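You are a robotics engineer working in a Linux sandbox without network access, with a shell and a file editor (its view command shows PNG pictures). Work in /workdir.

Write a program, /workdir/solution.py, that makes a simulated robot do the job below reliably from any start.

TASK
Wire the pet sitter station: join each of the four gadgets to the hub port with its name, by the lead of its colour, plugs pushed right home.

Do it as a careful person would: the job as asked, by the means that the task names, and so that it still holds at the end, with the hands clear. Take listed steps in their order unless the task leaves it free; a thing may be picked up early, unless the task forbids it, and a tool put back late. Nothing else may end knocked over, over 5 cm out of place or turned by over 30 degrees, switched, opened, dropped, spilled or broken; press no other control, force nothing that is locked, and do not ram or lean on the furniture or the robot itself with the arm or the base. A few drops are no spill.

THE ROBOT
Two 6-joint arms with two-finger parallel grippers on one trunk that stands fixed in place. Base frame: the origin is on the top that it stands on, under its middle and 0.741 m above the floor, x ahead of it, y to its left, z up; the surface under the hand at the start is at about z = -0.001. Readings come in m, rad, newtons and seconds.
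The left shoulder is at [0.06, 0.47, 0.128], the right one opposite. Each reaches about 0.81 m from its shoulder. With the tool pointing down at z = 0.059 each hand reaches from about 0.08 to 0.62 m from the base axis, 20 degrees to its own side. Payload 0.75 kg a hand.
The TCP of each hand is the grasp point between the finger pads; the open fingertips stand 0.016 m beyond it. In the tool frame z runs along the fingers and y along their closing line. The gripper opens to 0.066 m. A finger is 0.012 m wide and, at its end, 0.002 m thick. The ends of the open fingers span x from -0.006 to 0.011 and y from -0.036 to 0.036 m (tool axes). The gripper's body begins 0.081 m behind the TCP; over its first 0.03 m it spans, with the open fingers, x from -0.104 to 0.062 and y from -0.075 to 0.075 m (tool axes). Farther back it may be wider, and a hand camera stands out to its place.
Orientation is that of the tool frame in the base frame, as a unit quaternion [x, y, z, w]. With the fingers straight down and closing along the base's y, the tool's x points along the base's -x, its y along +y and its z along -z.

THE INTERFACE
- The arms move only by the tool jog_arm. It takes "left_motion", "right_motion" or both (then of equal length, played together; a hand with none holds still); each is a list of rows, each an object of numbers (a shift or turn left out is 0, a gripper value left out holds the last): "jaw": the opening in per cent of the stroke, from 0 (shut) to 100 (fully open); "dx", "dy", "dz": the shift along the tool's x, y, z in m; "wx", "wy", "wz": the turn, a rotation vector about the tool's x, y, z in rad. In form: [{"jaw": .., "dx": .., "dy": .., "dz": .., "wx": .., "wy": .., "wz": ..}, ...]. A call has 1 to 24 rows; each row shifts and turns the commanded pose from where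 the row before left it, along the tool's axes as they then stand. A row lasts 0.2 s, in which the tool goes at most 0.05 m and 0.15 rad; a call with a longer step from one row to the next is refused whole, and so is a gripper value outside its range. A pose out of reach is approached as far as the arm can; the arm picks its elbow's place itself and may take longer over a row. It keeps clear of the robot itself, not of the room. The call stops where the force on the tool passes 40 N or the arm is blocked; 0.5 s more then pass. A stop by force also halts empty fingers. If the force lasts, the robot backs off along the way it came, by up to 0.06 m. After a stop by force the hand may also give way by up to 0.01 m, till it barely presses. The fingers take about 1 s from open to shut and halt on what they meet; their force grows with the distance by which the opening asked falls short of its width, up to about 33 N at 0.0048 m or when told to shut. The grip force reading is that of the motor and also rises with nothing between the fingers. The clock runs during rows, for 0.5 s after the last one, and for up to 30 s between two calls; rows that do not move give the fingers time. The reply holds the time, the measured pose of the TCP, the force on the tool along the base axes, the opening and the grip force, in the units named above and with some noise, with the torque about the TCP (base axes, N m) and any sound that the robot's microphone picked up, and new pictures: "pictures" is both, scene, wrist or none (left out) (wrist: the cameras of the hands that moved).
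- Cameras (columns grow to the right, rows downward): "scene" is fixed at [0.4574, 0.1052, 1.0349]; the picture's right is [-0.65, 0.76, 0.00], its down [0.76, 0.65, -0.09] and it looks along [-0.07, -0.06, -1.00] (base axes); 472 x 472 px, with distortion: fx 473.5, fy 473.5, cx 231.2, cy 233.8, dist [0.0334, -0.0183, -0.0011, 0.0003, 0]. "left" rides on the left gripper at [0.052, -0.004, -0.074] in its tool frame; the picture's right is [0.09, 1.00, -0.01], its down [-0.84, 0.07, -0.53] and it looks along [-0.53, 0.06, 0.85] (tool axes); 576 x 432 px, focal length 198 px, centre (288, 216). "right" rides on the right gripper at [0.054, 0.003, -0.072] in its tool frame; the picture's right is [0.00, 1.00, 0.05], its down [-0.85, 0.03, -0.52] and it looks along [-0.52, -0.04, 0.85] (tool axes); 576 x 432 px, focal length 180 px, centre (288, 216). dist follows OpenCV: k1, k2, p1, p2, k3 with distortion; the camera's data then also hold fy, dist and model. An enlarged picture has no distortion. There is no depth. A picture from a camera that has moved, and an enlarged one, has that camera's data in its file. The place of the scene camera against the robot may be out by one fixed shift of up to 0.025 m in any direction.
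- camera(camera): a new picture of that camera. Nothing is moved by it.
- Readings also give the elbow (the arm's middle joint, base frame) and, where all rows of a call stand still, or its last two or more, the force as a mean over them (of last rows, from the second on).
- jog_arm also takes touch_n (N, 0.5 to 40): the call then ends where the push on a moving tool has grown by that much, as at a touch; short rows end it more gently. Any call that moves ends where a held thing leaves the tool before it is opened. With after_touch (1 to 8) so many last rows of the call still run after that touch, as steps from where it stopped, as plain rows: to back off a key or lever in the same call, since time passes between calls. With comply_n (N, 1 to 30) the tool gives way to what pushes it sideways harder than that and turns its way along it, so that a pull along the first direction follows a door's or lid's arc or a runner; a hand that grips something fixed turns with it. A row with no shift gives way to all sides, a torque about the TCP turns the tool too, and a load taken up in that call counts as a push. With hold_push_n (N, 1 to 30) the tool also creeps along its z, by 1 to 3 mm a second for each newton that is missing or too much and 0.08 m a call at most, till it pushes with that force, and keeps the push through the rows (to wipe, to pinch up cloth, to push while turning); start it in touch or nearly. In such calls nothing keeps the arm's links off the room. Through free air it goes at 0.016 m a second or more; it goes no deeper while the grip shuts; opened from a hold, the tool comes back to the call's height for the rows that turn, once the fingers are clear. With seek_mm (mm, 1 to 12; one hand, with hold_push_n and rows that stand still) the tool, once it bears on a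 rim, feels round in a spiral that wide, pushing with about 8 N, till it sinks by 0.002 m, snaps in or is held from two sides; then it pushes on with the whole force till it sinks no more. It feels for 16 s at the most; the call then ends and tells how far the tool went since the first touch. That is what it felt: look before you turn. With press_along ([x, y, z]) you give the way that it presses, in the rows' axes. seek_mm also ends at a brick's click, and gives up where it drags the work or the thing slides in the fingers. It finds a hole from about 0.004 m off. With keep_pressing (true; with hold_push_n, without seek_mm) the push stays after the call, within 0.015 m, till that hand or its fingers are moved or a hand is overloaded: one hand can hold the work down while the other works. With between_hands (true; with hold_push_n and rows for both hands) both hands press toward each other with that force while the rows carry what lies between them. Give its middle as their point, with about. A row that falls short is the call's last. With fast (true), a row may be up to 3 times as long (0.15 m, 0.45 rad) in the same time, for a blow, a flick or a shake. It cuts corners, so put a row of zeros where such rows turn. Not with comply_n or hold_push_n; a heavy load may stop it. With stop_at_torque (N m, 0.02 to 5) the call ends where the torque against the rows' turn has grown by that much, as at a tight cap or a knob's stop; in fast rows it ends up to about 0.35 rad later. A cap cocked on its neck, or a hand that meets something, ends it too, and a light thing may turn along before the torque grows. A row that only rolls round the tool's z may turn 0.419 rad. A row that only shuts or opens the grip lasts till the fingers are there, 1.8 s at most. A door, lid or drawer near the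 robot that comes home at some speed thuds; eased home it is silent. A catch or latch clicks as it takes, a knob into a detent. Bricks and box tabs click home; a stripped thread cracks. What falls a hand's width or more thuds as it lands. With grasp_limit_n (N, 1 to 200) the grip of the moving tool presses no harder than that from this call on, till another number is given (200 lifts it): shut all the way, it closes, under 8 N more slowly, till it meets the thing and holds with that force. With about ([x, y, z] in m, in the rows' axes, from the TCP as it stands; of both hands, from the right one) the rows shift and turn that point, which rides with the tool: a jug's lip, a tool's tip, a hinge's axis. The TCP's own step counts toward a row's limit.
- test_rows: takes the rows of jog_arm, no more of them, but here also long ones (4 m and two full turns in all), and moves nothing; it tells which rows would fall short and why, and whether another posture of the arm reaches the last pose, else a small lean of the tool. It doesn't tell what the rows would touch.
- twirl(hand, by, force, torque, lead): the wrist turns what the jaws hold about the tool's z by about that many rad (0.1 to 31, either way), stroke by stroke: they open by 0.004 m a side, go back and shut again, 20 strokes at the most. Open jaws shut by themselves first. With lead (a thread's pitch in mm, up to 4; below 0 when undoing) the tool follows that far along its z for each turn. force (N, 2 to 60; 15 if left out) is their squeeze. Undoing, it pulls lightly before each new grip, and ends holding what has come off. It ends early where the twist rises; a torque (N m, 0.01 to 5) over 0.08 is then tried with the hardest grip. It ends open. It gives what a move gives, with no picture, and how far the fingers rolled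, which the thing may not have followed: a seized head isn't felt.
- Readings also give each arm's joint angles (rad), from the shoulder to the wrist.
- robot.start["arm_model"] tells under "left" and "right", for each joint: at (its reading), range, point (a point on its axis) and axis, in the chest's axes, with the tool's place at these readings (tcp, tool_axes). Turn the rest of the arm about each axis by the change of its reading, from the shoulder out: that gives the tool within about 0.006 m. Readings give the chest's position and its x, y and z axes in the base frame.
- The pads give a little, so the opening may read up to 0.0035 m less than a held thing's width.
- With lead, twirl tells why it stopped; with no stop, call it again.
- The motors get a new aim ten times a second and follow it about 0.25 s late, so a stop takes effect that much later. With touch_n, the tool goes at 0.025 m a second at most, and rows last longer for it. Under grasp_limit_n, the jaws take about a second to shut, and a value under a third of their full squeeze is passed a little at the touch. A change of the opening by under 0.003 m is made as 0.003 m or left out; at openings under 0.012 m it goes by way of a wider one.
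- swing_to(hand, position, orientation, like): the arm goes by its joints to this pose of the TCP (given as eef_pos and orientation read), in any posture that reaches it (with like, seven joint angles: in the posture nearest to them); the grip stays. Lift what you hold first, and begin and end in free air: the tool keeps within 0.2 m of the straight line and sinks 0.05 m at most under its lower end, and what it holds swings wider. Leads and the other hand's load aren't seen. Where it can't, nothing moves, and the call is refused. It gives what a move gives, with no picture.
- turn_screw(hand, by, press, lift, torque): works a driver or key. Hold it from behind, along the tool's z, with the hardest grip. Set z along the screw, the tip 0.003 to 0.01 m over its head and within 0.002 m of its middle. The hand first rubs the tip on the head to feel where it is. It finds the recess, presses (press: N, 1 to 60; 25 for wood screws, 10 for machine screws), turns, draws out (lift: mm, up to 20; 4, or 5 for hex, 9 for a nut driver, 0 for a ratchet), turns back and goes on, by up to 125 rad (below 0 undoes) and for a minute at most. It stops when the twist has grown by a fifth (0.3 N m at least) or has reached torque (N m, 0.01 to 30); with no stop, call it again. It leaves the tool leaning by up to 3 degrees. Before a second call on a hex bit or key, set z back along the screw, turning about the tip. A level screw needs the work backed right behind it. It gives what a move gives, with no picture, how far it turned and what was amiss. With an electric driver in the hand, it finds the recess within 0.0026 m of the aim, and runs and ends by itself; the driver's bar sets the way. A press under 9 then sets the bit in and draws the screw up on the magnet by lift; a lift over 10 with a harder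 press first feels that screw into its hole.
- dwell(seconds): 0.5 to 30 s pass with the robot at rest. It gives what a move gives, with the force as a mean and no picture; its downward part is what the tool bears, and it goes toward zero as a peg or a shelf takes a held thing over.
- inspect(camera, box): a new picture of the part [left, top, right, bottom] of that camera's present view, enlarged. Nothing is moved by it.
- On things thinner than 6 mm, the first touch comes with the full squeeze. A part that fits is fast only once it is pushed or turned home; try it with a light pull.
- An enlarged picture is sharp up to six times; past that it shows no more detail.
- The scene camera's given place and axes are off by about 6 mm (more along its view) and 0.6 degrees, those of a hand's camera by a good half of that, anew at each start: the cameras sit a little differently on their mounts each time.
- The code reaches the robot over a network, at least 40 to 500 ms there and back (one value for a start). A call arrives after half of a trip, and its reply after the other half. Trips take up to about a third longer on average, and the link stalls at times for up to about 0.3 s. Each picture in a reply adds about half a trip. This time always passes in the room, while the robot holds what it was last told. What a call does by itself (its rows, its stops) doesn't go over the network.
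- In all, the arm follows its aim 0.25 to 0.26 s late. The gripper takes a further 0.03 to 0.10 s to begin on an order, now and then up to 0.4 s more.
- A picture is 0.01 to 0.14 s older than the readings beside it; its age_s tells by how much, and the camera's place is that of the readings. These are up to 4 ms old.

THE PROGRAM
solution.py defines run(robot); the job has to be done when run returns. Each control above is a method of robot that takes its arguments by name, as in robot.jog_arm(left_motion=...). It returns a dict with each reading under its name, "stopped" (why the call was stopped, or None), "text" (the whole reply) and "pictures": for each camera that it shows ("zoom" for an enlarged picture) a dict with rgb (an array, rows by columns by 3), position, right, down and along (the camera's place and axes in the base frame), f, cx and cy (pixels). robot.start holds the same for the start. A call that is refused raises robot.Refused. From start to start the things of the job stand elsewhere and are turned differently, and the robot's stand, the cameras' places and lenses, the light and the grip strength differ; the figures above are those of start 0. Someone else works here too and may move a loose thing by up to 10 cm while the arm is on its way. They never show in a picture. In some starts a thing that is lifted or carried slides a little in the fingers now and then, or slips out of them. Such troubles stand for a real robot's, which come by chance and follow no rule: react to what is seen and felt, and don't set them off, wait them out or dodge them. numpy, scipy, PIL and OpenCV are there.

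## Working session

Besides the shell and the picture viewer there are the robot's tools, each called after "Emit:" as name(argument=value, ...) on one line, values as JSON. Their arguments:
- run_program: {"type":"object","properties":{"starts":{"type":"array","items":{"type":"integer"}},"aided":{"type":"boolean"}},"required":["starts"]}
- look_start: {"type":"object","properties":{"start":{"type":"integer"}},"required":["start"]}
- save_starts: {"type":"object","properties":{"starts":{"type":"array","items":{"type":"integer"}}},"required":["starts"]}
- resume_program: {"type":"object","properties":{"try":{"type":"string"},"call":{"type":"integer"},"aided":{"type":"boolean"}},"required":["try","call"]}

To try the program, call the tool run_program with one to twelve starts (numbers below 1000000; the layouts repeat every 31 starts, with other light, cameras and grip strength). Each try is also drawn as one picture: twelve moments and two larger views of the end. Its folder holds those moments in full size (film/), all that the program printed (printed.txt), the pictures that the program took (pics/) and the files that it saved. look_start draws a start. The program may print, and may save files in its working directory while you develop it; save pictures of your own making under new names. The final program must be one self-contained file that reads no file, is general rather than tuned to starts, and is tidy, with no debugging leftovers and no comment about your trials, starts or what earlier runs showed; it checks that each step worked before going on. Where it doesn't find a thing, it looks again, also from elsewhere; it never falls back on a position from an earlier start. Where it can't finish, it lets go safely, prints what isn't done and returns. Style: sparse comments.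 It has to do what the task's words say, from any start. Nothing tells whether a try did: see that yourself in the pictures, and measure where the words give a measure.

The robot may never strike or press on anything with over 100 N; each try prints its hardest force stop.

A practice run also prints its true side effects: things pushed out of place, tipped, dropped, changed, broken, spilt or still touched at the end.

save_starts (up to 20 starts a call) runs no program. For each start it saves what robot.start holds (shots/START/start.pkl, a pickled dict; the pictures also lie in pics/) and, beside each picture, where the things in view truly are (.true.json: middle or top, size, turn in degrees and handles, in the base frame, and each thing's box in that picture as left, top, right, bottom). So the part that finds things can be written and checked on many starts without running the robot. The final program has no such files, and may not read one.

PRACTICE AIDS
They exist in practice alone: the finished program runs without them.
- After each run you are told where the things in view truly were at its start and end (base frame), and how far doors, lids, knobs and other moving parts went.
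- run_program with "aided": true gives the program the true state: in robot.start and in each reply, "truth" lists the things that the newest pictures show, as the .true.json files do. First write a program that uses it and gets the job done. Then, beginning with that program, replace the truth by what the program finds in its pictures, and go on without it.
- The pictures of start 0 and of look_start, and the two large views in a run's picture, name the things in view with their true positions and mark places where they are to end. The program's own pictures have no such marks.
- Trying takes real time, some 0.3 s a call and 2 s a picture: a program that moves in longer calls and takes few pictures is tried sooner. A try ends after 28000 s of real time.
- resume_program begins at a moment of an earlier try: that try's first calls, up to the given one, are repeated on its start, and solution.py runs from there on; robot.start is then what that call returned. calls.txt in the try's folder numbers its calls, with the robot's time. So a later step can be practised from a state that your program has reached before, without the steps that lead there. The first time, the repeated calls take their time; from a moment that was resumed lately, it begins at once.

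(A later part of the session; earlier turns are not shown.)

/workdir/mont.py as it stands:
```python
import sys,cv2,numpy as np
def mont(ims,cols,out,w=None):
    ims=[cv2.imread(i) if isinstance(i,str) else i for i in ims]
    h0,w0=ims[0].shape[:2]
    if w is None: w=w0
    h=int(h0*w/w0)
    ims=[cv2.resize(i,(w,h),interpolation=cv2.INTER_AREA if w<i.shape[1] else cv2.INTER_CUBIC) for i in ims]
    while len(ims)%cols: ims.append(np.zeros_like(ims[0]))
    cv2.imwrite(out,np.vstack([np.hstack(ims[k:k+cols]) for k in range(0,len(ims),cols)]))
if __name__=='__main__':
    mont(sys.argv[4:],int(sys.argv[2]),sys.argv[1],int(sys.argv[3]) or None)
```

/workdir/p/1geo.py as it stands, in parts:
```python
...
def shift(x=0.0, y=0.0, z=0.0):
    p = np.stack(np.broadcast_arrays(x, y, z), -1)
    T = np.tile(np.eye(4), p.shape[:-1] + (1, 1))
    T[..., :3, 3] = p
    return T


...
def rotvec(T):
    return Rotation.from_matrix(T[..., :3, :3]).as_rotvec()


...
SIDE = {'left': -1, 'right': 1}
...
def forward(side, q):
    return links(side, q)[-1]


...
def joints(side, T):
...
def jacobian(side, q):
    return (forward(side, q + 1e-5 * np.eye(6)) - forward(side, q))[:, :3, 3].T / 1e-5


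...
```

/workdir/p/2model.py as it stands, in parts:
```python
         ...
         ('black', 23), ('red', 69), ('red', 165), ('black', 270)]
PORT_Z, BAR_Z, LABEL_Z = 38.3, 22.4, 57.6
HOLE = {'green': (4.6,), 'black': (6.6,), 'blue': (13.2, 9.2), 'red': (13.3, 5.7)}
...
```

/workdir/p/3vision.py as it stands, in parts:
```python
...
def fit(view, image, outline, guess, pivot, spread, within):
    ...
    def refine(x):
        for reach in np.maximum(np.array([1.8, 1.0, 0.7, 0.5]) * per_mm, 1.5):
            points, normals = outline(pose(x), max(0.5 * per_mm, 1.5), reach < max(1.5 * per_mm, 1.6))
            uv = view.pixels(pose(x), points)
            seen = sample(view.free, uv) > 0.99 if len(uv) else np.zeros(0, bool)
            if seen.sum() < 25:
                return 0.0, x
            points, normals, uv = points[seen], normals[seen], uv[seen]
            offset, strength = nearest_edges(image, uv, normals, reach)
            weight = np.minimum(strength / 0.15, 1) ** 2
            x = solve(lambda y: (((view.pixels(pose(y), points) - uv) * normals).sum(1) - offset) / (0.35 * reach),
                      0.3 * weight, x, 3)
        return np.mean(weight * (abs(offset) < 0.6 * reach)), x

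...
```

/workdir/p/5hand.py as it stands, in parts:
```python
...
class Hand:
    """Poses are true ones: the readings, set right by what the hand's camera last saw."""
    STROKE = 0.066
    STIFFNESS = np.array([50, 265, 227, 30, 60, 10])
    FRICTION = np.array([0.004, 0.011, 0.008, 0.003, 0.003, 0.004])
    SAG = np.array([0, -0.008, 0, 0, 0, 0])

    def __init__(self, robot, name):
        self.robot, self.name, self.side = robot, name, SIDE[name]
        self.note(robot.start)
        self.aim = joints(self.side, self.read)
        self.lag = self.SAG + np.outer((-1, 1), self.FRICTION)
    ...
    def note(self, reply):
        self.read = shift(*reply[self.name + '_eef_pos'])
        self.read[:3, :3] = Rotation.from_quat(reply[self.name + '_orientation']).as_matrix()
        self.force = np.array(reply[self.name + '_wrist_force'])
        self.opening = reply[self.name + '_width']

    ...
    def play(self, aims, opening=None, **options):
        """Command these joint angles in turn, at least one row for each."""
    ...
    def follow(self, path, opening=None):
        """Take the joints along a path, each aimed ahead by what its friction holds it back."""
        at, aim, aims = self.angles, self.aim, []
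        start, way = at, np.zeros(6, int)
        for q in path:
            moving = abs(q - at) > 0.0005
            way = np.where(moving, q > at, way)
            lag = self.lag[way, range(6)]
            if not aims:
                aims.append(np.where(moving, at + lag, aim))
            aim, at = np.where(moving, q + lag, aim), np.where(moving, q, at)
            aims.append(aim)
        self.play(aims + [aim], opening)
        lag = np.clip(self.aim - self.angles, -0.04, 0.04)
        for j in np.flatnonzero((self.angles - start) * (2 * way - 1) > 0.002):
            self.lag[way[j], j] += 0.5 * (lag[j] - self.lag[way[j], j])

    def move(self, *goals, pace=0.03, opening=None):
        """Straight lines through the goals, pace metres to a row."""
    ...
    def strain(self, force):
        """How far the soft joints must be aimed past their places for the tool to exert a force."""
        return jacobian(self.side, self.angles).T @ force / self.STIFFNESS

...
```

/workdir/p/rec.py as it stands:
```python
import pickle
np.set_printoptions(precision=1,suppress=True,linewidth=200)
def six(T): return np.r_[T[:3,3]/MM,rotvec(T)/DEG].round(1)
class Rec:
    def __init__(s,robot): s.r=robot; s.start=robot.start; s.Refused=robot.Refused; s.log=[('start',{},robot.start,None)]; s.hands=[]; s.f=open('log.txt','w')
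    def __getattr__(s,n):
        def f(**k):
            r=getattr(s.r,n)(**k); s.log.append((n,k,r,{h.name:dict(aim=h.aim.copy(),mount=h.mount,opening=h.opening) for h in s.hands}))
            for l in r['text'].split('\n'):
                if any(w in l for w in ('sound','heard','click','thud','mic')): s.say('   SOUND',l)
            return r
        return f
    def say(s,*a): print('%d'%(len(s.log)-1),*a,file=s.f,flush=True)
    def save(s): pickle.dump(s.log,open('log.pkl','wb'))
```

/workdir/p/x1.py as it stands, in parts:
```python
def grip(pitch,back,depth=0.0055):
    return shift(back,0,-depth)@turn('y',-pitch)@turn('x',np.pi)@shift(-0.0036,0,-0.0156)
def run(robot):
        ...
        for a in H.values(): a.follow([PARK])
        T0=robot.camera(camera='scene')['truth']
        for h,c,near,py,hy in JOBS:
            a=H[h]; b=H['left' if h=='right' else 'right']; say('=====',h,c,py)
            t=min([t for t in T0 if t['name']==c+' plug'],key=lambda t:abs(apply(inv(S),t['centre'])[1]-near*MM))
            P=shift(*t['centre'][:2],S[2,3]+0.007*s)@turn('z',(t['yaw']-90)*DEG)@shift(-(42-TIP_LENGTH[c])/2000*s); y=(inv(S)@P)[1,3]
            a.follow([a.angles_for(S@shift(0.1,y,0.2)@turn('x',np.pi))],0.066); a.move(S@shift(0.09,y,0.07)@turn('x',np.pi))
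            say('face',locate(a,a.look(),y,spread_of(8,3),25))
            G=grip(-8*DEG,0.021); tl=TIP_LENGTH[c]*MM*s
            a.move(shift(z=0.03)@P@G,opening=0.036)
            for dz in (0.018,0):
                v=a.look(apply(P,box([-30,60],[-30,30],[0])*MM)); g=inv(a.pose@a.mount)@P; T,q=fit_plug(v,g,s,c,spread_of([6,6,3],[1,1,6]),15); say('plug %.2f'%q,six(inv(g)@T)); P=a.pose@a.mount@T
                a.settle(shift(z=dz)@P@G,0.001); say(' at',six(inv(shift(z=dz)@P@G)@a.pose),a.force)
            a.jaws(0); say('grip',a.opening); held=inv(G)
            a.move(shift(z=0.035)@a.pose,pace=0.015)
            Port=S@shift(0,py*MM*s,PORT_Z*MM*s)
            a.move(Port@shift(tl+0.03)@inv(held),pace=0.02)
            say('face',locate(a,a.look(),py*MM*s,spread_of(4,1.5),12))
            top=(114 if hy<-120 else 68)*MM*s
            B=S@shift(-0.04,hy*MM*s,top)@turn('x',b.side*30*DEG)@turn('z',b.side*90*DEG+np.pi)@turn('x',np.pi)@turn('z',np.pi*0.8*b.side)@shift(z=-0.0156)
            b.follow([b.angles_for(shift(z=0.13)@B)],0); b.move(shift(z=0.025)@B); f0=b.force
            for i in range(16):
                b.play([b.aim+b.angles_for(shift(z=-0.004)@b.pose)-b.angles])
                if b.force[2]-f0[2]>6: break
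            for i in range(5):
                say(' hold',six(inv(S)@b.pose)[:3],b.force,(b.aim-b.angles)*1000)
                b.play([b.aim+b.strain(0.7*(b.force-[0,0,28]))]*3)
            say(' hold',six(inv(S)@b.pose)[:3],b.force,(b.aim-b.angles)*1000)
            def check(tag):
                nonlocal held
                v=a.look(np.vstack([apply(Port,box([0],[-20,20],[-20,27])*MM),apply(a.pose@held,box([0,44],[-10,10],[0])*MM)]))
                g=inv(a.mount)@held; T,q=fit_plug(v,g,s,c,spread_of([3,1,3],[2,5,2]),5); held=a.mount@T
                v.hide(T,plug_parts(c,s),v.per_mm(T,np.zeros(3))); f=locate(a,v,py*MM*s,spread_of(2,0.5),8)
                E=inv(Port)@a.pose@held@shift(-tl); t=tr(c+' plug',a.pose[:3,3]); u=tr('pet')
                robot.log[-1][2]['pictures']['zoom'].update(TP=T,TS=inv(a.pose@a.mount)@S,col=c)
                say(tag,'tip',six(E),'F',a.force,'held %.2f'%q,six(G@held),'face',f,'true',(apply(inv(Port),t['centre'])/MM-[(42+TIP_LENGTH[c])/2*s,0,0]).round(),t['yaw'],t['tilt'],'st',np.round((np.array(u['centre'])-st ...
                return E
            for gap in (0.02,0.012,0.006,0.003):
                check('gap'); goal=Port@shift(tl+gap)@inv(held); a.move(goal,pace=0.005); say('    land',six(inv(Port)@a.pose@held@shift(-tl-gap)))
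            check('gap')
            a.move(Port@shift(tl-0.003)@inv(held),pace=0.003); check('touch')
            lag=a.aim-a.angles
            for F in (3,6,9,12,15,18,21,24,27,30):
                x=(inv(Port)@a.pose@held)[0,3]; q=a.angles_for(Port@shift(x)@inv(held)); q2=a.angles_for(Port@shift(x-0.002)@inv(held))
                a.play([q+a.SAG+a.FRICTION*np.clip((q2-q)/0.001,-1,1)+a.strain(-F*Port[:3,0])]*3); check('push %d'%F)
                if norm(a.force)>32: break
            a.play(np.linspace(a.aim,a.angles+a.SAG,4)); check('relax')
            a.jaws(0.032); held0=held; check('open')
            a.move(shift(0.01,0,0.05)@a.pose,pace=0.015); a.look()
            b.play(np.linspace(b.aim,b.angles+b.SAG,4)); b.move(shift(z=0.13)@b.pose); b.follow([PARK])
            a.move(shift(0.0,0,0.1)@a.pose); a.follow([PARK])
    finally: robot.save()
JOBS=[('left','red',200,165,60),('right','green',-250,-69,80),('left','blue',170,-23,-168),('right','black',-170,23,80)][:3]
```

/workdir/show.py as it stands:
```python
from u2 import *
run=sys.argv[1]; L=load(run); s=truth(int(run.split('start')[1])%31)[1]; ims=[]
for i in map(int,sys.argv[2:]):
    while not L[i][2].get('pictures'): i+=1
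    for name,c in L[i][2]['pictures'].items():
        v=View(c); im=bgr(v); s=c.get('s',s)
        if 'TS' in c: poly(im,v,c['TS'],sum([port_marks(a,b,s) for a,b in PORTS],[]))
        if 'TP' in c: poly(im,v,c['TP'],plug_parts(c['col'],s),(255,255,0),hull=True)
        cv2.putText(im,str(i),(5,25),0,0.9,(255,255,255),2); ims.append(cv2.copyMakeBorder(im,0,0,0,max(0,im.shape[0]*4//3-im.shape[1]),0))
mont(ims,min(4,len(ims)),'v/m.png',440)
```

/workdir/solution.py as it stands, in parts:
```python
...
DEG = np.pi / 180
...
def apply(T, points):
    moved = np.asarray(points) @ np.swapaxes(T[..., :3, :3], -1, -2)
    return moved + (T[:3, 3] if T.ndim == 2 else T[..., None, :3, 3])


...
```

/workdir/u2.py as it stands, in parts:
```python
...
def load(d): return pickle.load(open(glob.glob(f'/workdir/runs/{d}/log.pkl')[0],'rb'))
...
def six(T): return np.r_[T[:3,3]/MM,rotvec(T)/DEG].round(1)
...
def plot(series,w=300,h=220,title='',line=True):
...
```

```bash
cd /workdir && python3 show.py 010_start4 41 47 49 51 53 57 117 123 125 127 131 135; python3 - <<'EOF'
from u2 import *
L=load('010_start4')
print(L[-1][1], L[-1][2]['text'][:900]); print([t for t in L[-1][2]['truth'] if 'green plug' in t['name']])
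EOF
```

```text
{'right_motion': [{'dx': -0.021157531378163175, 'dy': -0.0060096277263329894, 'dz': 0.0013043938253490678, 'wx': 0.000933500608595804, 'wy': -0.07096727824652342, 'wz': -0.021276214982696523}, {'dx': 0.0, 'dy': 0.0, 'dz': -1.3877787807814457e-17, 'wx': -1.2517391059719597e-19, 'wy': 5.191774725906955e-18, 'wz': 2.0568999592769673e-18}, {'dx': 0.0, 'dy': 0.0, 'dz': -1.3877787807814457e-17, 'wx': -1.2517391059719597e-19, 'wy': 5.191774725906955e-18, 'wz': 2.0568999592769673e-18}]} time: 152.5
left_eef_pos: [0.2658, 0.1281, 0.0845]
left_orientation: [-0.4, 0.883, -0.215, -0.121]
left_wrist_force: [0.4, 2.8, 4.6]
left_mean force: [-2.19, 3.99, 30.92]
left_torque: [0.0, -0.04, 0.02]
left_width: 0.0
left_finger_force: 23.0
left_joint angles: [0.855, 0.056, 0.0, 2.094, 0.557, 0.71, 1.328]
left_elbow: [0.1101, 0.4129, 0.4242]
right_eef_pos: [0.3159, -0.0236, 0.0481]
right_orientation: [0.998, -0.05, -0.045, 0.018]
right_wrist_force: [-1.4, 0.8, -2.6]
right_mean force: [18.44, -10.33, -9.21]
right_torque: [-0.01, -0.04, -0.05]
right_width: 0.0119
right_finger_force: 29.5
right_joint angles: [1.026, 0.696, 0.0, 1.121, 0.063, 1.398, -2.03]
right_elbow: [0.1829, -0.266, 0.32]
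right joints allow a turn about the tool's z of: [5.061, -0.873]
chest position: [-0.0, 0.0001, 0.128]
chest axes: [[1.0, 0.0, 0.0], [0.0, 1.0, 0.0], [0.0, 0.0, 1.0]]
stops so far: 1
stopped in row 3 (
[{'name': 'green plug', 'centre': [0.312, -0.302, 0.009], 'size': [0.013, 0.013, 0.052], 'yaw': 135.0, 'tilt': 90, 'foot_top_z': [0.002, 0.015]}, {'name': 'green plug', 'centre': [0.309, -0.022, 0.042], 'size': [0.013, 0.013, 0.052], 'yaw': 84.0, 'tilt': 84, 'foot_top_z': [0.032, 0.051]}]
```

View /workdir/v/m.png

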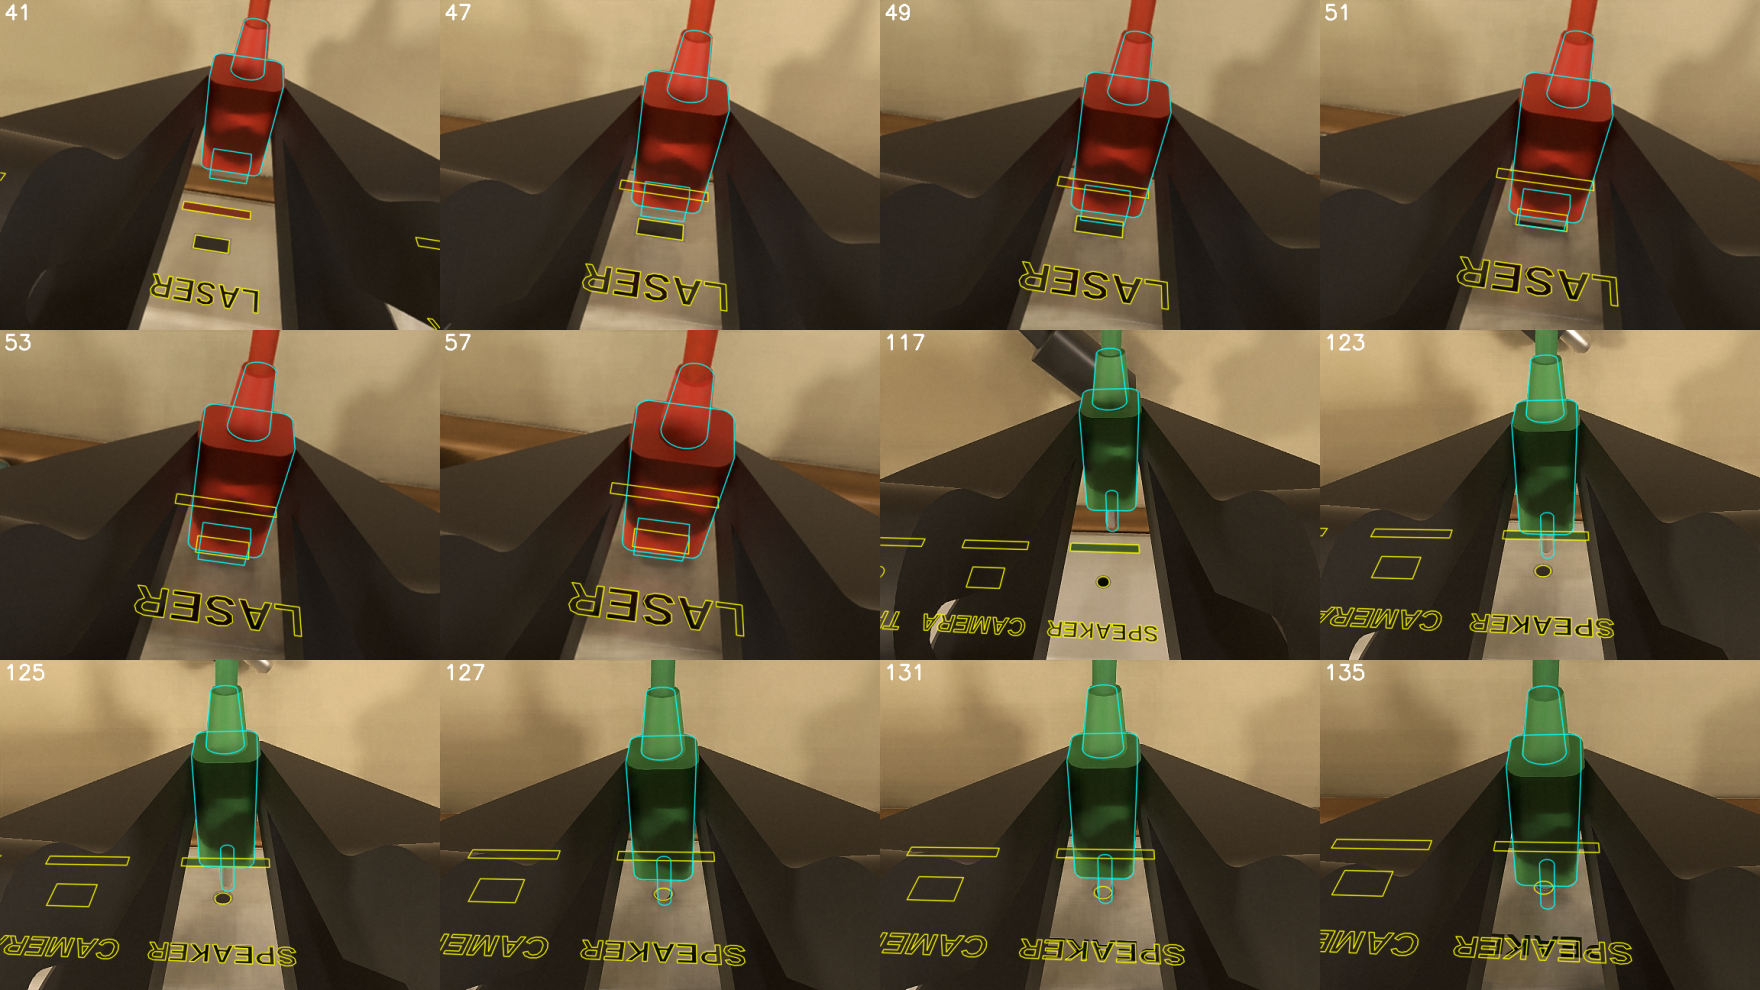

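```bash
cd /workdir && cat > a12.py <<'EOF'
from u2 import *
ims=[]; Ds=[]
for run in sys.argv[1:]:
  for h in SIDE:
    D=[]
    for n,k,r,t in load(run)[1:]:
        if n!='jog_arm' or h+'_motion' not in k or h+'_mean force' not in r or len(k[h+'_motion'])==24: continue
        T=shift(*r[h+'_eef_pos']); T[:3,:3]=Rotation.from_quat(r[h+'_orientation']).as_matrix(); q=joints(SIDE[h],T); e=t[h]['aim']-q
        if r['stopped']: print(r['stopped'][:60],e,six(inv(T)@forward(SIDE[h],t[h]['aim']))); continue
        F=forward(SIDE[h],q+1e-5*np.eye(6)); Jw=rotvec(F@inv(forward(SIDE[h],q)))/1e-5
        D.append(np.r_[e,-jacobian(SIDE[h],q).T@r[h+'_mean force']-Jw@r[h+'_torque']])
    if D: Ds.append(np.array(D))
for j in range(6):
    print(j,[np.polyfit(D[:,6+j],D[:,j],1)[0].__rtruediv__(1).round() for D in Ds])
    ims.append(plot([(D[:,j],D[:,6+j]) for D in Ds],420,300,title=str(j),line=False))
mont(ims,3,'v/m.png')
EOF
python3 a12.py 010_start4 010_start10
```

```text
stopped in row 3 (right hand): the arm was blocked; the comm [ 0.131 -0.01  -0.     0.092  0.014 -0.007] [-81.2 -27.4  -1.2   1.1  -4.6  -7. ]
stopped in row 3 (left hand): the force on the tool passed i [ 0.125 -0.005  0.05   0.061  0.015 -0.019] [-29.6  34.5  36.7   4.1  -4.7   5.4]
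0 [np.float64(81.0), np.float64(84.0), np.float64(81.0), np.float64(117.0)]
1 [np.float64(259.0), np.float64(230.0), np.float64(414.0), np.float64(332.0)]
2 [np.float64(269.0), np.float64(341.0), np.float64(182.0), np.float64(312.0)]
3 [np.float64(59.0), np.float64(53.0), np.float64(53.0), np.float64(50.0)]
4 [np.float64(82.0), np.float64(100.0), np.float64(86.0), np.float64(135.0)]
5 [np.float64(1116.0), np.float64(1981.0), np.float64(28.0), np.float64(-33.0)]
```

View /workdir/v/m.png

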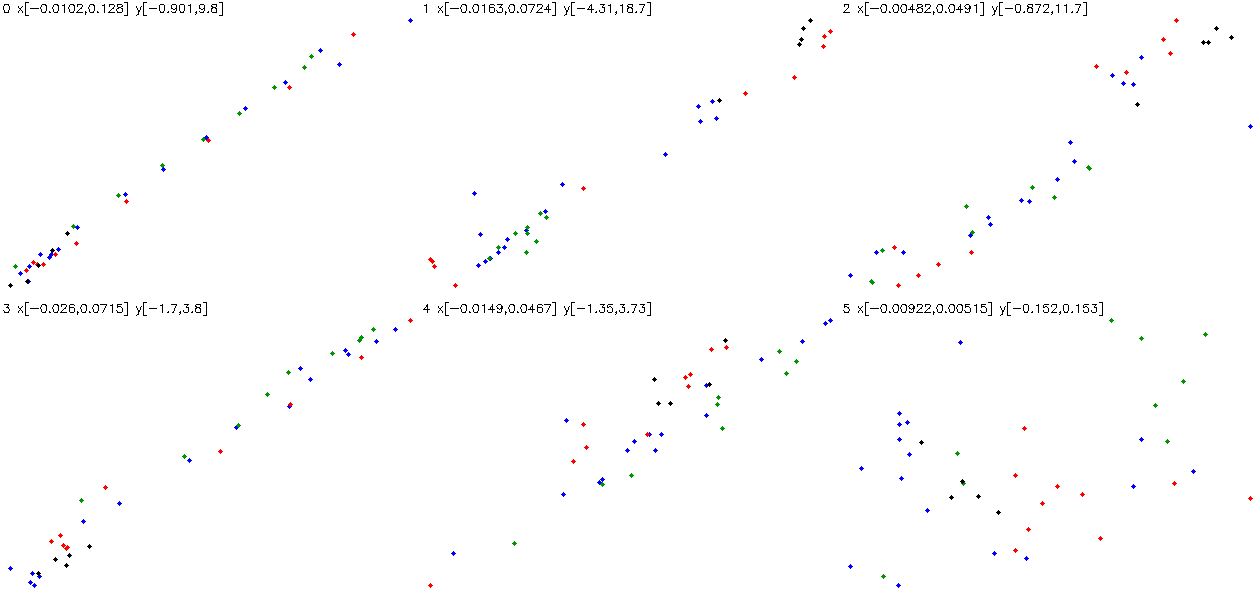

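```bash
cd /workdir && python3 - <<'EOF'
import re
def sub(f,a,b):
    s=open(f).read(); assert a in s,(f,a); open(f,'w').write(s.replace(a,b))
sub('p/3vision.py',"reach < max(1.5 * per_mm, 1.6))","per_mm > 4 or reach < max(1.5 * per_mm, 1.6))")
sub('p/5hand.py',"[50, 265, 227, 30, 60, 10]","[81, 250, 250, 53, 82, 20]")
sub('p/5hand.py',"np.array(reply[self.name + '_wrist_force'])","np.array(reply.get(self.name + '_mean force', reply[self.name + '_wrist_force']))")
sub('p/5hand.py',"self.play(aims + [aim], opening)","self.play(aims + [aim] * 2, opening)")
sub('p/2model.py',"38.3, 22.4, 57.6","39.8, 23.5, 59.6")
s=open('p/x1.py').read()
a=s.index("            check('gap')\n            a.move(Port"); b=s.index("            a.play(np.linspace(a.aim")
s=s[:a]+'''            check('gap'); free=a.force
            a.move(Port@shift(tl-0.003)@inv(held),pace=0.003); E=check('touch')
            for F in (3,6,8,10,12,14,16,18,20,22,24):
                e=apply(E,[tl+0.022,0,0]); want=free+Port[:3,:3]@np.r_[F,np.clip(e[1:]*1500,-4,4)]
                aim=a.aim+a.strain(0.9*(a.force-want)); d=norm(forward(a.side,aim)[:3,3]-a.read[:3,3])
                try: a.play([(aim+a.aim)/2]+[aim]*4)
                except Setback as x: say(x,d); break
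                E=check('push %d %d'%(F,d*1000))
                if norm(a.force)>30 or E[0,3]<-tl+0.0007: break
'''+s[b:]
s=s.replace("say(' hold',six(inv(S)@b.pose)[:3],b.force,(b.aim-b.angles)*1000)\n                b.play","b.play").replace("for i in range(5):\n                b.play([b.aim+b.strain(0.7","for i in range(3):\n                b.play([b.aim+b.strain(0.8")
s=s.replace("for gap in (0.02,0.012,0.006,0.003):\n                check('gap')","for gap in (0.02,0.01,0.003):\n                check('#gap')").replace("say('    land'","say('#land'")
s=s.replace("G=grip(-8*DEG,0.021)","G=grip(-8*DEG,0.023,0.004)")
s=s.replace("('left','blue',170,-23,-168),('right','black',-170,23,80)][:3]","('left','black',-20,23,-168),('left','blue',170,-23,-168)]")
open('p/x1.py','w').write(s)
EOF
cat > ed.py <<'EOF'
def sub(f,a,b):
    f='/workdir/p/'+f; s=open(f).read(); assert s.count(a)>=1,(f,a); open(f,'w').write(s.replace(a,b))
def between(f,a,b,new):
    f='/workdir/p/'+f; s=open(f).read(); i=s.index(a); j=s.index(b,i) if b else len(s); open(f,'w').write(s[:i]+new+s[j:])
EOF
cat > lg <<'EOF'
#!/bin/bash
for r in "$@"; do echo "## $r"; cat /workdir/runs/$r/log.txt | tr -s ' ' | sed 's/\[ /[/g; s/ \]/]/g; s/\. / /g; s/\.\]/]/g; s/-0 /0 /g'; done
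EOF
chmod +x lg; cat p/[1-8]*.py p/rec.py p/x1.py > solution.py
```

```text
(no output)
```

Emit:
run_program(starts=[4,10,25,16], aided=true)

```text
start 4: the program crashed; ended at 186 s after 142 calls; force stops 0; side effects: none; picture: runs/011_start4/film.png
truly, at the start (base frame, m): green lead middle [0.462, -0.282, 0.005]; green plug middle [0.311, -0.303, 0.009], turned 109.0 degrees; green plug middle [0.417, -0.211, 0.009], turned 75.0 degrees; black lead middle [0.478, -0.045, 0.005]; black plug middle [0.404, -0.136, 0.009], turned 92.0 degrees; black plug middle [0.364, -0.02, 0.009], turned 133.0 degrees; blue lead middle [0.496, 0.15, 0.005]; blue plug middle [0.39, 0.087, 0.009], turned 126.0 degrees; blue plug middle [0.422, 0.146, 0.009], turned 146.0 degrees; red lead middle [0.511, 0.322, 0.005]; red plug middle [0.377, 0.233, 0.009], turned 114.0 degrees; red plug middle [0.452, 0.429, 0.009], turned 79.0 degrees; pet sitter station middle [0.262, 0.049, 0.058], turned 84.0 degrees; wiring board middle [0.381, 0.037, -0.003], turned 84.0 degrees
truly, at the end (base frame, m): green lead middle [0.404, -0.154, 0.006]; green plug middle [0.312, -0.302, 0.009], turned 135.0 degrees; green plug middle [0.321, -0.026, 0.009], turned 62.0 degrees; black lead middle [0.478, -0.045, 0.005]; black plug middle [0.403, -0.136, 0.009], turned 94.0 degrees; black plug middle [0.364, -0.02, 0.009], turned 130.0 degrees; blue lead middle [0.496, 0.149, 0.005]; blue plug middle [0.389, 0.086, 0.009], turned 123.0 degrees; blue plug middle [0.421, 0.146, 0.009], turned 144.0 degrees; red lead middle [0.473, 0.274, 0.013]; red plug middle [0.334, 0.197, 0.039], turned 86.0 degrees; red plug middle [0.448, 0.427, 0.009], turned 44.0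 degrees; wiring board middle [0.381, 0.037, -0.003], turned 84.0 degrees; pet sitter station middle [0.261, 0.049, 0.058], turned 84.0 degrees
Traceback (most recent call last):
  File "solution.py", line 614, in run
    a.follow([a.angles_for(S@shift(0.1,y,0.2)@turn('x',np.pi))],0.066); a.move(S@shift(0.09,y,0.07)@turn('x',np.pi))
    ~~~~~~~~^^^^^^^^^^^^^^^^^^^^^^^^^^^^^^^^^^^^^^^^^^^^^^^^^^^^^^^^^^
  File "solution.py", line 535, in follow
    self.play(aims + [aim] * 2, opening)
    ~~~~~~~~~^^^^^^^^^^^^^^^^^^^^^^^^^^^
  File "solution.py", line 520, in play
    raise Setback(f"{self.name} arm stopped: {reply['stopped'] or 'out of reach'}")
<run_path>.Setback: left arm stopped: out of reach

start 10: the program ran to its end; ended at 359 s after 278 calls; force stops 0; side effects: none; picture: runs/011_start10/film.png
truly, at the start (base frame, m): green lead middle [0.542, -0.204, 0.011]; green plug middle [0.467, -0.296, 0.015], turned 94.0 degrees; green plug middle [0.423, -0.197, 0.015], turned 121.0 degrees; black lead middle [0.508, -0.005, 0.011]; black plug middle [0.386, -0.051, 0.015], turned 95.0 degrees; black plug middle [0.421, 0.072, 0.015], turned 77.0 degrees; blue lead middle [0.532, 0.205, 0.011]; blue plug middle [0.438, 0.129, 0.015], turned 132.0 degrees; blue plug middle [0.421, 0.244, 0.015], turned 87.0 degrees; red lead middle [0.53, 0.378, 0.011]; red plug middle [0.409, 0.276, 0.015], turned 124.0 degrees; red plug middle [0.452, 0.455, 0.015], turned 97.0 degrees; pet sitter station middle [0.281, 0.068, 0.066], turned 91.0 degrees; wiring board middle [0.401, 0.07, 0.004], turned 91.0 degrees
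truly, at the end (base frame, m): green lead middle [0.471, -0.105, 0.02]; green plug middle [0.461, -0.286, 0.015], turned 151.0 degrees; green plug middle [0.339, 0.001, 0.047], turned 91.0 degrees; black lead middle [0.442, 0.005, 0.025]; black plug middle [0.384, -0.056, 0.015], turned 80.0 degrees; black plug middle [0.34, 0.091, 0.049], turned 91.0 degrees; blue lead middle [0.487, 0.129, 0.017]; blue plug middle [0.439, 0.12, 0.015], turned 91.0 degrees; blue plug middle [0.358, 0.058, 0.017], turned 110.0 degrees; red lead middle [0.39, 0.124, 0.043]; red plug middle [0.337, 0.228, 0.047], turned 87.0 degrees; red plug middle [0.444, 0.199, 0.017], turned -7.0 degrees; pet sitter station middle [0.28, 0.067, 0.066], turned 91.0 degrees

start 25: the program ran to its end; ended at 435 s after 274 calls; force stops 0; side effects: none; picture: runs/011_start25/film.png
truly, at the start (base frame, m): green lead middle [0.451, -0.278, 0.006]; green plug middle [0.353, -0.372, 0.01], turned 114.0 degrees; green plug middle [0.341, -0.232, 0.01], turned 78.0 degrees; black lead middle [0.442, -0.049, 0.006]; black plug middle [0.364, -0.154, 0.01], turned 135.0 degrees; black plug middle [0.343, -0.055, 0.01], turned 139.0 degrees; blue lead middle [0.458, 0.119, 0.006]; blue plug middle [0.352, 0.017, 0.01], turned 132.0 degrees; blue plug middle [0.372, 0.14, 0.01], turned 122.0 degrees; red lead middle [0.442, 0.286, 0.006]; red plug middle [0.317, 0.224, 0.01], turned 105.0 degrees; red plug middle [0.363, 0.378, 0.01], turned 64.0 degrees; pet sitter station middle [0.216, 0.023, 0.059], turned 89.0 degrees; wiring board middle [0.336, 0.021, -0.001], turned 89.0 degrees
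truly, at the end (base frame, m): green lead middle [0.393, -0.172, 0.008]; green plug middle [0.356, -0.348, 0.01], turned 159.0 degrees; green plug middle [0.281, -0.056, 0.011], turned 67.0 degrees; black lead middle [0.379, -0.036, 0.019]; black plug middle [0.362, -0.158, 0.01], turned 127.0 degrees; black plug middle [0.272, 0.043, 0.042], turned 89.0 degrees; blue lead middle [0.411, 0.056, 0.006]; blue plug middle [0.355, 0.013, 0.01], turned 87.0 degrees; blue plug middle [0.289, 0.004, 0.01], turned 131.0 degrees; red lead middle [0.41, 0.247, 0.014]; red plug middle [0.275, 0.176, 0.041], turned 91.0 degrees; red plug middle [0.361, 0.377, 0.01], turned 54.0 degrees

start 16: the program crashed; ended at 196 s after 142 calls; force stops 0; side effects: none; picture: runs/011_start16/film.png
truly, at the start (base frame, m): green lead middle [0.347, -0.325, 0.006]; green plug middle [0.224, -0.318, 0.01], turned 21.0 degrees; green plug middle [0.331, -0.197, 0.01], turned 23.0 degrees; black lead middle [0.431, -0.075, 0.006]; black plug middle [0.307, -0.082, 0.01], turned 67.0 degrees; black plug middle [0.356, 0.01, 0.01], turned 81.0 degrees; blue lead middle [0.455, 0.145, 0.006]; blue plug middle [0.334, 0.08, 0.01], turned 77.0 degrees; blue plug middle [0.38, 0.227, 0.01], turned 117.0 degrees; red lead middle [0.451, 0.36, 0.006]; red plug middle [0.337, 0.26, 0.01], turned 112.0 degrees; red plug middle [0.363, 0.447, 0.01], turned 103.0 degrees; pet sitter station middle [0.191, 0.057, 0.061], turned 84.0 degrees; wiring board middle [0.311, 0.045, -0.002], turned 84.0 degrees
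truly, at the end (base frame, m): green lead middle [0.328, -0.146, 0.007]; green plug middle [0.234, -0.295, 0.01], turned 117.0 degrees; green plug middle [0.252, -0.007, 0.01], turned 48.0 degrees; black lead middle [0.431, -0.075, 0.006]; black plug middle [0.355, 0.01, 0.01], turned 79.0 degrees; blue lead middle [0.455, 0.145, 0.006]; blue plug middle [0.333, 0.08, 0.01], turned 79.0 degrees; blue plug middle [0.379, 0.228, 0.01], turned 115.0 degrees; red lead middle [0.402, 0.294, 0.015]; red plug middle [0.268, 0.211, 0.041], turned 86.0 degrees; red plug middle [0.359, 0.439, 0.01], turned 63.0 degrees; wiring board middle [0.31, 0.045, -0.002], turned 84.0 degrees; pet sitter station middle [0.191, 0.058, 0.061], turned 84.0 degrees
Traceback (most recent call last):
  File "solution.py", line 614, in run
    a.follow([a.angles_for(S@shift(0.1,y,0.2)@turn('x',np.pi))],0.066); a.move(S@shift(0.09,y,0.07)@turn('x',np.pi))
    ~~~~~~~~^^^^^^^^^^^^^^^^^^^^^^^^^^^^^^^^^^^^^^^^^^^^^^^^^^^^^^^^^^
  File "solution.py", line 535, in follow
    self.play(aims + [aim] * 2, opening)
    ~~~~~~~~~^^^^^^^^^^^^^^^^^^^^^^^^^^^
  File "solution.py", line 520, in play
    raise Setback(f"{self.name} arm stopped: {reply['stopped'] or 'out of reach'}")
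<run_path>.Setback: left arm stopped: out of reach
```

```bash
cd /workdir && ./lg 011_start10 011_start25 | grep -v '#[gl]\| plug \| at \|hold\|^[0-9]* face' | sed -E 's/held ([0-9.]+) \[[^ ]+ [^ ]+ [^ ]+ [^ ]+ ([^ ]+) [^ ]+\] face ([0-9.]+) \[[^]]*\]/h\2 q\3/; s/ st .*//; s/push /p/; s/tip //; s/true //'
```

```text
## 011_start10
3 ===== left red 165
20 grip 0.0162
46 gap [3 0.2 -1.1 -0.3 1 0.3] F [0.1 0.1 -2.5] h0.2 q1.00 [3 -1 -1] 92.0 90
48 touch [-1.6 -0.1 -0.3 0.3 0.3 0.2] F [4.1 -2.3 -1.8] h0.5 q1.00 [-1 -1 0] 92.0 89
50 p3 6 [-1.7 -0.2 -0.3 0.4 0.5 0.2] F [2.6 -0.3 -1.5] h0.6 q1.00 [-1 -1 0] 92.0 89
52 p6 11 [-2 -1.2 -0.2 0.3 0.6 0.2] F [6.1 -0.6 -2.9] h0.7 q1.00 [-1 -2 0] 91.0 89
54 p8 12 [-3.3 -0.6 -0.1 0.5 0.7 0.2] F [5.2 0 -6] h0.3 q1.00 [-3 -2 0] 91.0 88
56 p10 17 [-3.8 -0.5 -0.2 0.6 1.3 0.2] F [8.4 -0.3 -5.1] h0.8 q1.00 [-3 -2 0] 91.0 89
58 p12 22 [-5.2 -0.3 0 0.5 1.4 0.2] F [10.9 0.1 -3.7] h0.6 q1.00 [-4 -2 0] 91.0 89
60 p14 25 [-6.3 -0.3 -0.1 0.3 1.3 0.2] F [13.3 0.1 -4.6] h0.2 q1.00 [-6 -2 0] 91.0 89
62 p16 29 [-6.3 -0.3 -0.1 0.2 1 0.2] F [15.4 0.1 -2.4] h-0.1 q1.00 [-6 -2 0] 91.0 89
63 SOUND heard: snap
64 p18 33 [-10.5 -0.3 -0.2 0.5 1.8 0.1] F [15.1 1.7 -4.3] h-0.1 q1.00 [-10 -2 0] 91.0 89
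66 relax [-10.5 -0.4 -0.2 0.5 1.9 0.2] F [-0.7 0.4 -6] h-0.2 q1.00 [-10 -2 0] 91.0 89
68 open [-9.8 -0.2 -0.4 0.7 0.1 -0] F [-0.4 -0.1 -2.2] h-1.3 q0.98 [-10 -2 0] 91.0 89
76 ===== right green -69
89 grip 0.0124
112 gap [4.7 -1.5 -12.9 -0.8 -1.6 -0.5] F [0.8 1.3 -1.3] h-3.3 q0.99 [4 -2 -14] 89.0 94
114 touch [-1.8 -1.1 -1.5 -0.6 3.4 -0.2] F [0.2 -2.2 -0.7] h0.3 q0.99 [-1 -1 -4] 90.0 95
116 p3 16 [-4.1 -0.4 -0.1 -1.3 5.2 0.1] F [-0.8 -5.6 -3.9] h1.8 q1.00 [-3 0 -3] 90.0 95
118 p6 26 [-6 -0.6 -0.1 -1.6 6.2 0.4] F [4.6 -0.8 -4.8] h2.3 q1.00 [-4 -1 -3] 90.0 96
120 p8 35 [-6.7 -0.5 -0.1 -1.5 6.4 0.2] F [14.6 8.2 1.3] h2.7 q1.00 [-5 -1 -3] 90.0 96
122 p10 39 [-10.3 -0.5 -1.1 -2.1 -2.6 1.6] F [1.6 -9 -7.9] h-6.6 q1.00 [-8 0 1] 91.0 87
124 p12 47 [-11.2 -0.7 -1.3 -2.3 -2.9 0.8] F [14 4 2] h-6.9 q1.00 [-9 1 0] 90.0 88
126 p14 53 [-11.2 -0.7 -1.2 -2.5 -3 0.7] F [13.8 1 0.3] h-7.3 q1.00 [-9 1 0] 90.0 88
128 p16 62 [-11.3 -0.6 -1.1 -2.5 -3 0.7] F [12.1 -2.5 -4.7] h-7.5 q1.00 [-10 1 0] 90.0 88
129 SOUND heard: snap
130 p18 76 [-14.8 -0.7 -1 -2.4 -2.6 0.9] F [19 3.4 0.1] h-7.5 q1.00 [-14 1 0] 90.0 89
132 relax [-14.6 -0.7 -0.8 -2.8 -2.2 1.4] F [-1.7 -0.9 -2] h-7.6 q1.00 [-14 1 0] 91.0 89
134 open [-15.5 -0.3 -0.9 -1.5 -0.7 0.4] F [0.2 -0.1 -0.4] h-6.1 q0.99 [-14 1 0] 91.0 89
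142 ===== left black 23
159 grip 0.0124
184 gap [2.9 0.2 -1.6 0 0.4 -0.1] F [3.9 -3.6 -0.8] h-0.1 q1.00 [4 0 -1] 91.0 89
186 touch [-2.2 1 0.2 0.8 -0.2 -0.1] F [4.1 -3.9 -0.9] h-0.2 q1.00 [-1 1 1] 91.0 89
188 p3 15 [-3.5 -0.5 0.1 0.7 -0.1 0] F [5.9 -2.8 -0.5] h-0.2 q1.00 [-3 -1 1] 91.0 89
190 p6 20 [-4.1 -0.5 0.2 0.5 0.1 0.1] F [7.8 -2.7 -2.8] h-0.1 q1.00 [-3 -1 1] 91.0 89
192 p8 26 [-5.8 -0.2 -0.6 0.6 0.2 0] F [11.5 -4.8 -0.3] h-0.2 q1.00 [-5 0 0] 91.0 89
194 p10 33 [-6.2 -0.1 -0.5 0.8 0.3 -0.1] F [10.8 -1.9 -3.6] h-0.3 q1.00 [-5 0 0] 91.0 89
196 p12 42 [-6.9 -0.1 -0.4 0.9 0.7 -0.1] F [15.4 -3.7 -3] h-0.1 q1.00 [-6 0 0] 91.0 89
198 p14 47 [-7.4 -0.2 -0.5 0.8 1 -0.1] F [17.2 -3 -0.4] h0.1 q1.00 [-7 0 0] 91.0 89
199 SOUND heard: snap
200 p16 53 [-11.8 -0.2 -0.6 0.7 2.1 -0.3] F [16.9 -1.5 -4] h0.6 q1.00 [-11 -1 0] 91.0 89
202 relax [-11.9 -0.3 -0.6 0.3 2.2 -0.2] F [0 -0.3 -4.7] h0.6 q1.00 [-11 -1 0] 91.0 89
204 open [-11.2 0.1 -0.6 1.1 0.7 -1.2] F [-0.7 0.6 -1.1] h-0.6 q1.00 [-11 -1 0] 91.0 90
212 ===== left blue -23
229 grip 0.0154
253 gap [12.3 7 -1.8 0.4 -0.4 0.5] F [8.6 0 -0.8] h-0.9 q1.00 [12 8 -3] 92.0 90
255 touch [8.8 8.7 -1.3 1.1 -1.4 1] F [10.2 0.3 -1.4] h-2 q0.99 [8 9 -2] 93.0 90
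257 p3 49 [7.7 7.8 -1.7 1.2 -0.9 0.9] F [11.2 2.3 -1.5] h-1.5 q0.99 [7 8 -3] 93.0 90
259 p6 62 [6.5 7 -1.7 1 -0.8 1.1] F [12.7 4.8 -2.1] h-1.5 q0.99 [6 8 -3] 93.0 90
261 p8 69 [5 7.1 -1.7 1.2 -0.3 0.8] F [15.1 5.4 -1.9] h-1.2 q0.99 [4 8 -3] 93.0 91
263 p10 76 [2.5 8.5 -1.4 1.4 0.1 0.5] F [17.1 5.8 -2.6] h-1.1 q0.99 [2 9 -2] 93.0 91
265 p12 80 [1.5 9 -1.5 1.5 0.3 0.5] F [18.7 6.1 -2.9] h-1.2 q1.00 [1 9 -3] 92.0 91
266 left arm stopped: stopped in row 4 (left hand): the arm was blocked; the commanded pose is now the measured one 0.08661900981010548
268 relax [3.8 12.8 -2.9 1.6 0.2 0.7] F [4.5 -4.1 0.5] h-1.5 q1.00 [2 13 -4] 93.0 91
270 open [6.1 10 -5.2 -0.6 0.3 1.2] F [5.4 -4.3 -0.5] h-1.2 q0.99 [6 11 -31] 110.0 89
## 011_start25
3 ===== left red 165
17 grip 0.0156
40 gap [4.2 0.5 -0.7 0.1 0.8 0.2] F [2.8 -2.3 -0.6] h0.4 q1.00 [5 -1 -0] 89.0 89
42 touch [-1.6 0.7 -0.7 -0.4 -2.1 0.5] F [2.9 -2.4 -0.9] h-1.7 q1.00 [0 -1 1] 89.0 87
44 p3 11 [-2.7 0.1 -0.7 -0.4 -2.3 0.5] F [5.2 -2.4 -0.8] h-2 q1.00 [-2 -1 1] 89.0 87
46 p6 16 [-3.7 -0.3 -0.4 -0.3 -1.3 0.3] F [7 -1.1 -2.5] h-1.2 q1.00 [-3 -2 1] 89.0 87
48 p8 21 [-4.6 -0.3 -0.4 -0.3 -1.3 0.2] F [8.7 -0.9 -0.9] h-1.5 q1.00 [-4 -2 1] 89.0 87
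50 p10 26 [-5.8 -0.2 -0.5 -0.2 -1 0.2] F [12 -1.8 -3.6] h-1.5 q1.00 [-5 -2 1] 89.0 87
51 SOUND heard: snap
52 p12 30 [-9.9 0 -0.7 0.3 -0.7 0.2] F [12.5 -2.6 4.5] h-1.8 q1.00 [-9 -1 1] 89.0 88
54 relax [-10 0 -0.7 0.3 -0.7 0.3] F [1.4 0.3 0.6] h-1.9 q1.00 [-9 -1 1] 89.0 88
56 open [-10.1 0.1 -0.7 0.6 -0.2 -0.1] F [0.3 -0.2 -0.7] h-1.2 q0.98 [-9 -1 1] 89.0 88
64 ===== right green -69
79 grip 0.0118
101 gap [0.2 0 -0.8 0 2 0.4] F [-2.8 -3.7 -0.3] h1.1 q1.00 [1 0 -1] 90.0 93
103 touch [-2 -1.1 -2.2 -0.1 0.6 0] F [3 4.1 -0.6] h1.9 q1.00 [-1 -1 -1] 89.0 90
105 p3 18 [-2.2 5.1 2.4 1 0.3 0.1] F [2.8 0.9 -1.4] h2.3 q1.00 [0 5 3] 89.0 89
107 p6 10 [-2.2 6.7 2.3 1.6 0.1 0] F [3.8 2.7 -0.3] h2.1 q1.00 [0 7 3] 89.0 89
109 p8 16 [-2.3 7.3 2.2 1.8 0.2 -0] F [4.7 0.3 -0.6] h2.2 q1.00 [0 8 3] 89.0 89
111 p10 23 [-2.3 7.3 2.2 1.9 0.2 -0.1] F [7.1 -0.2 -0.4] h2.1 q1.00 [0 8 3] 89.0 89
113 p12 30 [-2.2 7.3 2.2 2 0.2 -0.1] F [8.4 1.3 2.1] h2.1 q1.00 [0 7 3] 89.0 89
115 p14 40 [-2.3 7.3 2.1 2.1 0.5 -0.2] F [9.4 -1.1 1.7] h2.3 q1.00 [0 7 3] 89.0 89
117 p16 49 [-2.3 7.3 2.1 2.1 0.5 -0.2] F [13.5 -0.5 3.2] h2.3 q1.00 [0 7 3] 89.0 89
119 p18 53 [-2.3 7.3 1.9 2.1 0.5 -0.3] F [14.8 0.2 1.9] h2.3 q1.00 [0 7 3] 89.0 89
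121 p20 61 [-2.3 7.3 1.9 2 0.6 -0.3] F [16 -0.5 1.6] h2.4 q1.00 [-1 7 3] 89.0 89
123 p22 69 [-2.2 7.2 1.9 2 0.7 -0.4] F [21.8 3.8 4.1] h2.4 q1.00 [-1 7 3] 89.0 90
125 p24 73 [-2.1 7.2 1.9 2.1 0.5 -0.5] F [18.8 -2.2 0.5] h2.2 q1.00 [-1 7 3] 89.0 90
127 relax [-1.9 7.2 0.7 2.2 0.2 -0.4] F [2.7 4.1 -1] h2.1 q1.00 [-1 7 2] 89.0 90
129 open [5.3 5.9 -2.7 0.3 -1.9 -0.6] F [2.2 3.8 -0.8] h0.4 q0.99 [-2 12 -28] 56.0 79
137 ===== left black 23
154 grip 0.0118
177 gap [3.8 -1.6 -0.3 -0.2 0.9 -0.1] F [3 -4.8 -0.7] h1.3 q1.00 [5 -2 1] 88.0 89
179 touch [-2.3 1.1 0.6 -0.4 -0.1 0.4] F [3.1 -4.7 -0.5] h0.9 q1.00 [-1 1 2] 89.0 89
181 p3 16 [-3.2 0.6 0.4 -0.7 -0.6 0.5] F [4.8 -3.3 -1.1] h0.6 q1.00 [-2 1 2] 89.0 88
183 p6 25 [-3.2 0.5 0.4 -0.8 -0.5 0.6] F [8.5 -3.1 -2] h0.8 q1.00 [-2 1 2] 89.0 88
185 p8 31 [-3.3 0.4 0.3 -0.9 -0.5 0.7] F [9.9 -3.9 -1.2] h0.7 q1.00 [-3 1 2] 89.0 88
187 p10 40 [-5.8 -0.5 -0.8 -0.8 -0.6 0.9] F [12.2 -4.2 0.7] h0.4 q1.00 [-5 -1 1] 89.0 88
189 p12 44 [-6 -0.4 -0.8 -0.7 -0.6 0.8] F [13.8 -3.8 -1.4] h0.4 q1.00 [-6 -1 1] 89.0 88
191 p14 52 [-6.5 -0.4 -0.8 -0.6 -0.6 0.8] F [16.3 -5.3 -1.5] h0.3 q1.00 [-6 -1 1] 89.0 89
193 p16 59 [-6.9 -0.4 -0.8 -0.5 -0.7 0.8] F [19.6 -6.4 -0.3] h0.2 q1.00 [-7 -1 1] 89.0 89
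194 SOUND heard: snap
195 p18 64 [-11.1 -0.4 -1 0 0.1 0.4] F [18 -1.8 -2.8] h0.7 q1.00 [-11 -1 -0] 88.0 89
197 relax [-11.1 -0.4 -0.9 0.2 0.4 0.3] F [-1.8 1.5 -0.7] h1 q1.00 [-11 -1 -0] 88.0 89
199 open [-10.6 0 -0.9 0.7 -1.1 -0.5] F [-0.7 0.7 -0.6] h-0.2 q1.00 [-11 -1 -0] 88.0 89
207 ===== left blue -23
222 grip 0.0147
245 gap [8.5 3.3 -3.3 0.3 -2.9 0.3] F [4.9 -4.8 -1.3] h1.8 q1.00 [9 4 -1] 89.0 85
247 touch [2.1 2.6 -2.9 0.8 -0.8 0.1] F [0.1 7.2 -1.6] h2 q0.99 [3 3 -1] 89.0 87
249 p3 27 [-2.3 4.9 -4 1.3 0.6 -0.1] F [5.9 1.1 -0.6] h2.5 q0.99 [-1 5 -2] 89.0 88
251 p6 38 [-2.5 5 -4 1.3 1.2 0.1] F [9.5 -0.1 -1.9] h3 q1.00 [-1 5 -2] 89.0 88
253 p8 49 [-2.5 5.6 0 1 1.4 0.2] F [11.7 4.1 -5.3] h3.1 q1.00 [-1 6 1] 89.0 88
255 p10 51 [-2.6 5.6 0 1 1.7 0.4] F [16 -3.2 -1.3] h3.3 q1.00 [-1 6 1] 89.0 88
257 p12 58 [-2.7 5.7 0 1 2 0.4] F [15.2 -3.2 -1] h3.6 q1.00 [-1 6 1] 89.0 88
259 p14 74 [-2.4 5.7 0 0.8 1 0.4] F [20.3 -3.1 -1.1] h2.7 q1.00 [-1 6 1] 89.0 88
261 p16 80 [-2.5 5.6 0 0.8 1.1 0.4] F [20.9 -1.3 -1.9] h2.8 q1.00 [-1 6 1] 89.0 88
262 left arm stopped: stopped in row 3 (left hand): the arm was blocked; the commanded pose is now the measured one 0.08766978965799328
264 relax [-0.2 5.7 1.4 0.7 1.1 0.4] F [0.6 -0.3 -1.1] h3.1 q1.00 [1 6 3] 89.0 87
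266 open [8.2 3.3 1.5 1.1 3.2 -2.2] F [-0.2 1.6 -1.1] h5 q0.96 [6 4 -31] 131.0 90
```

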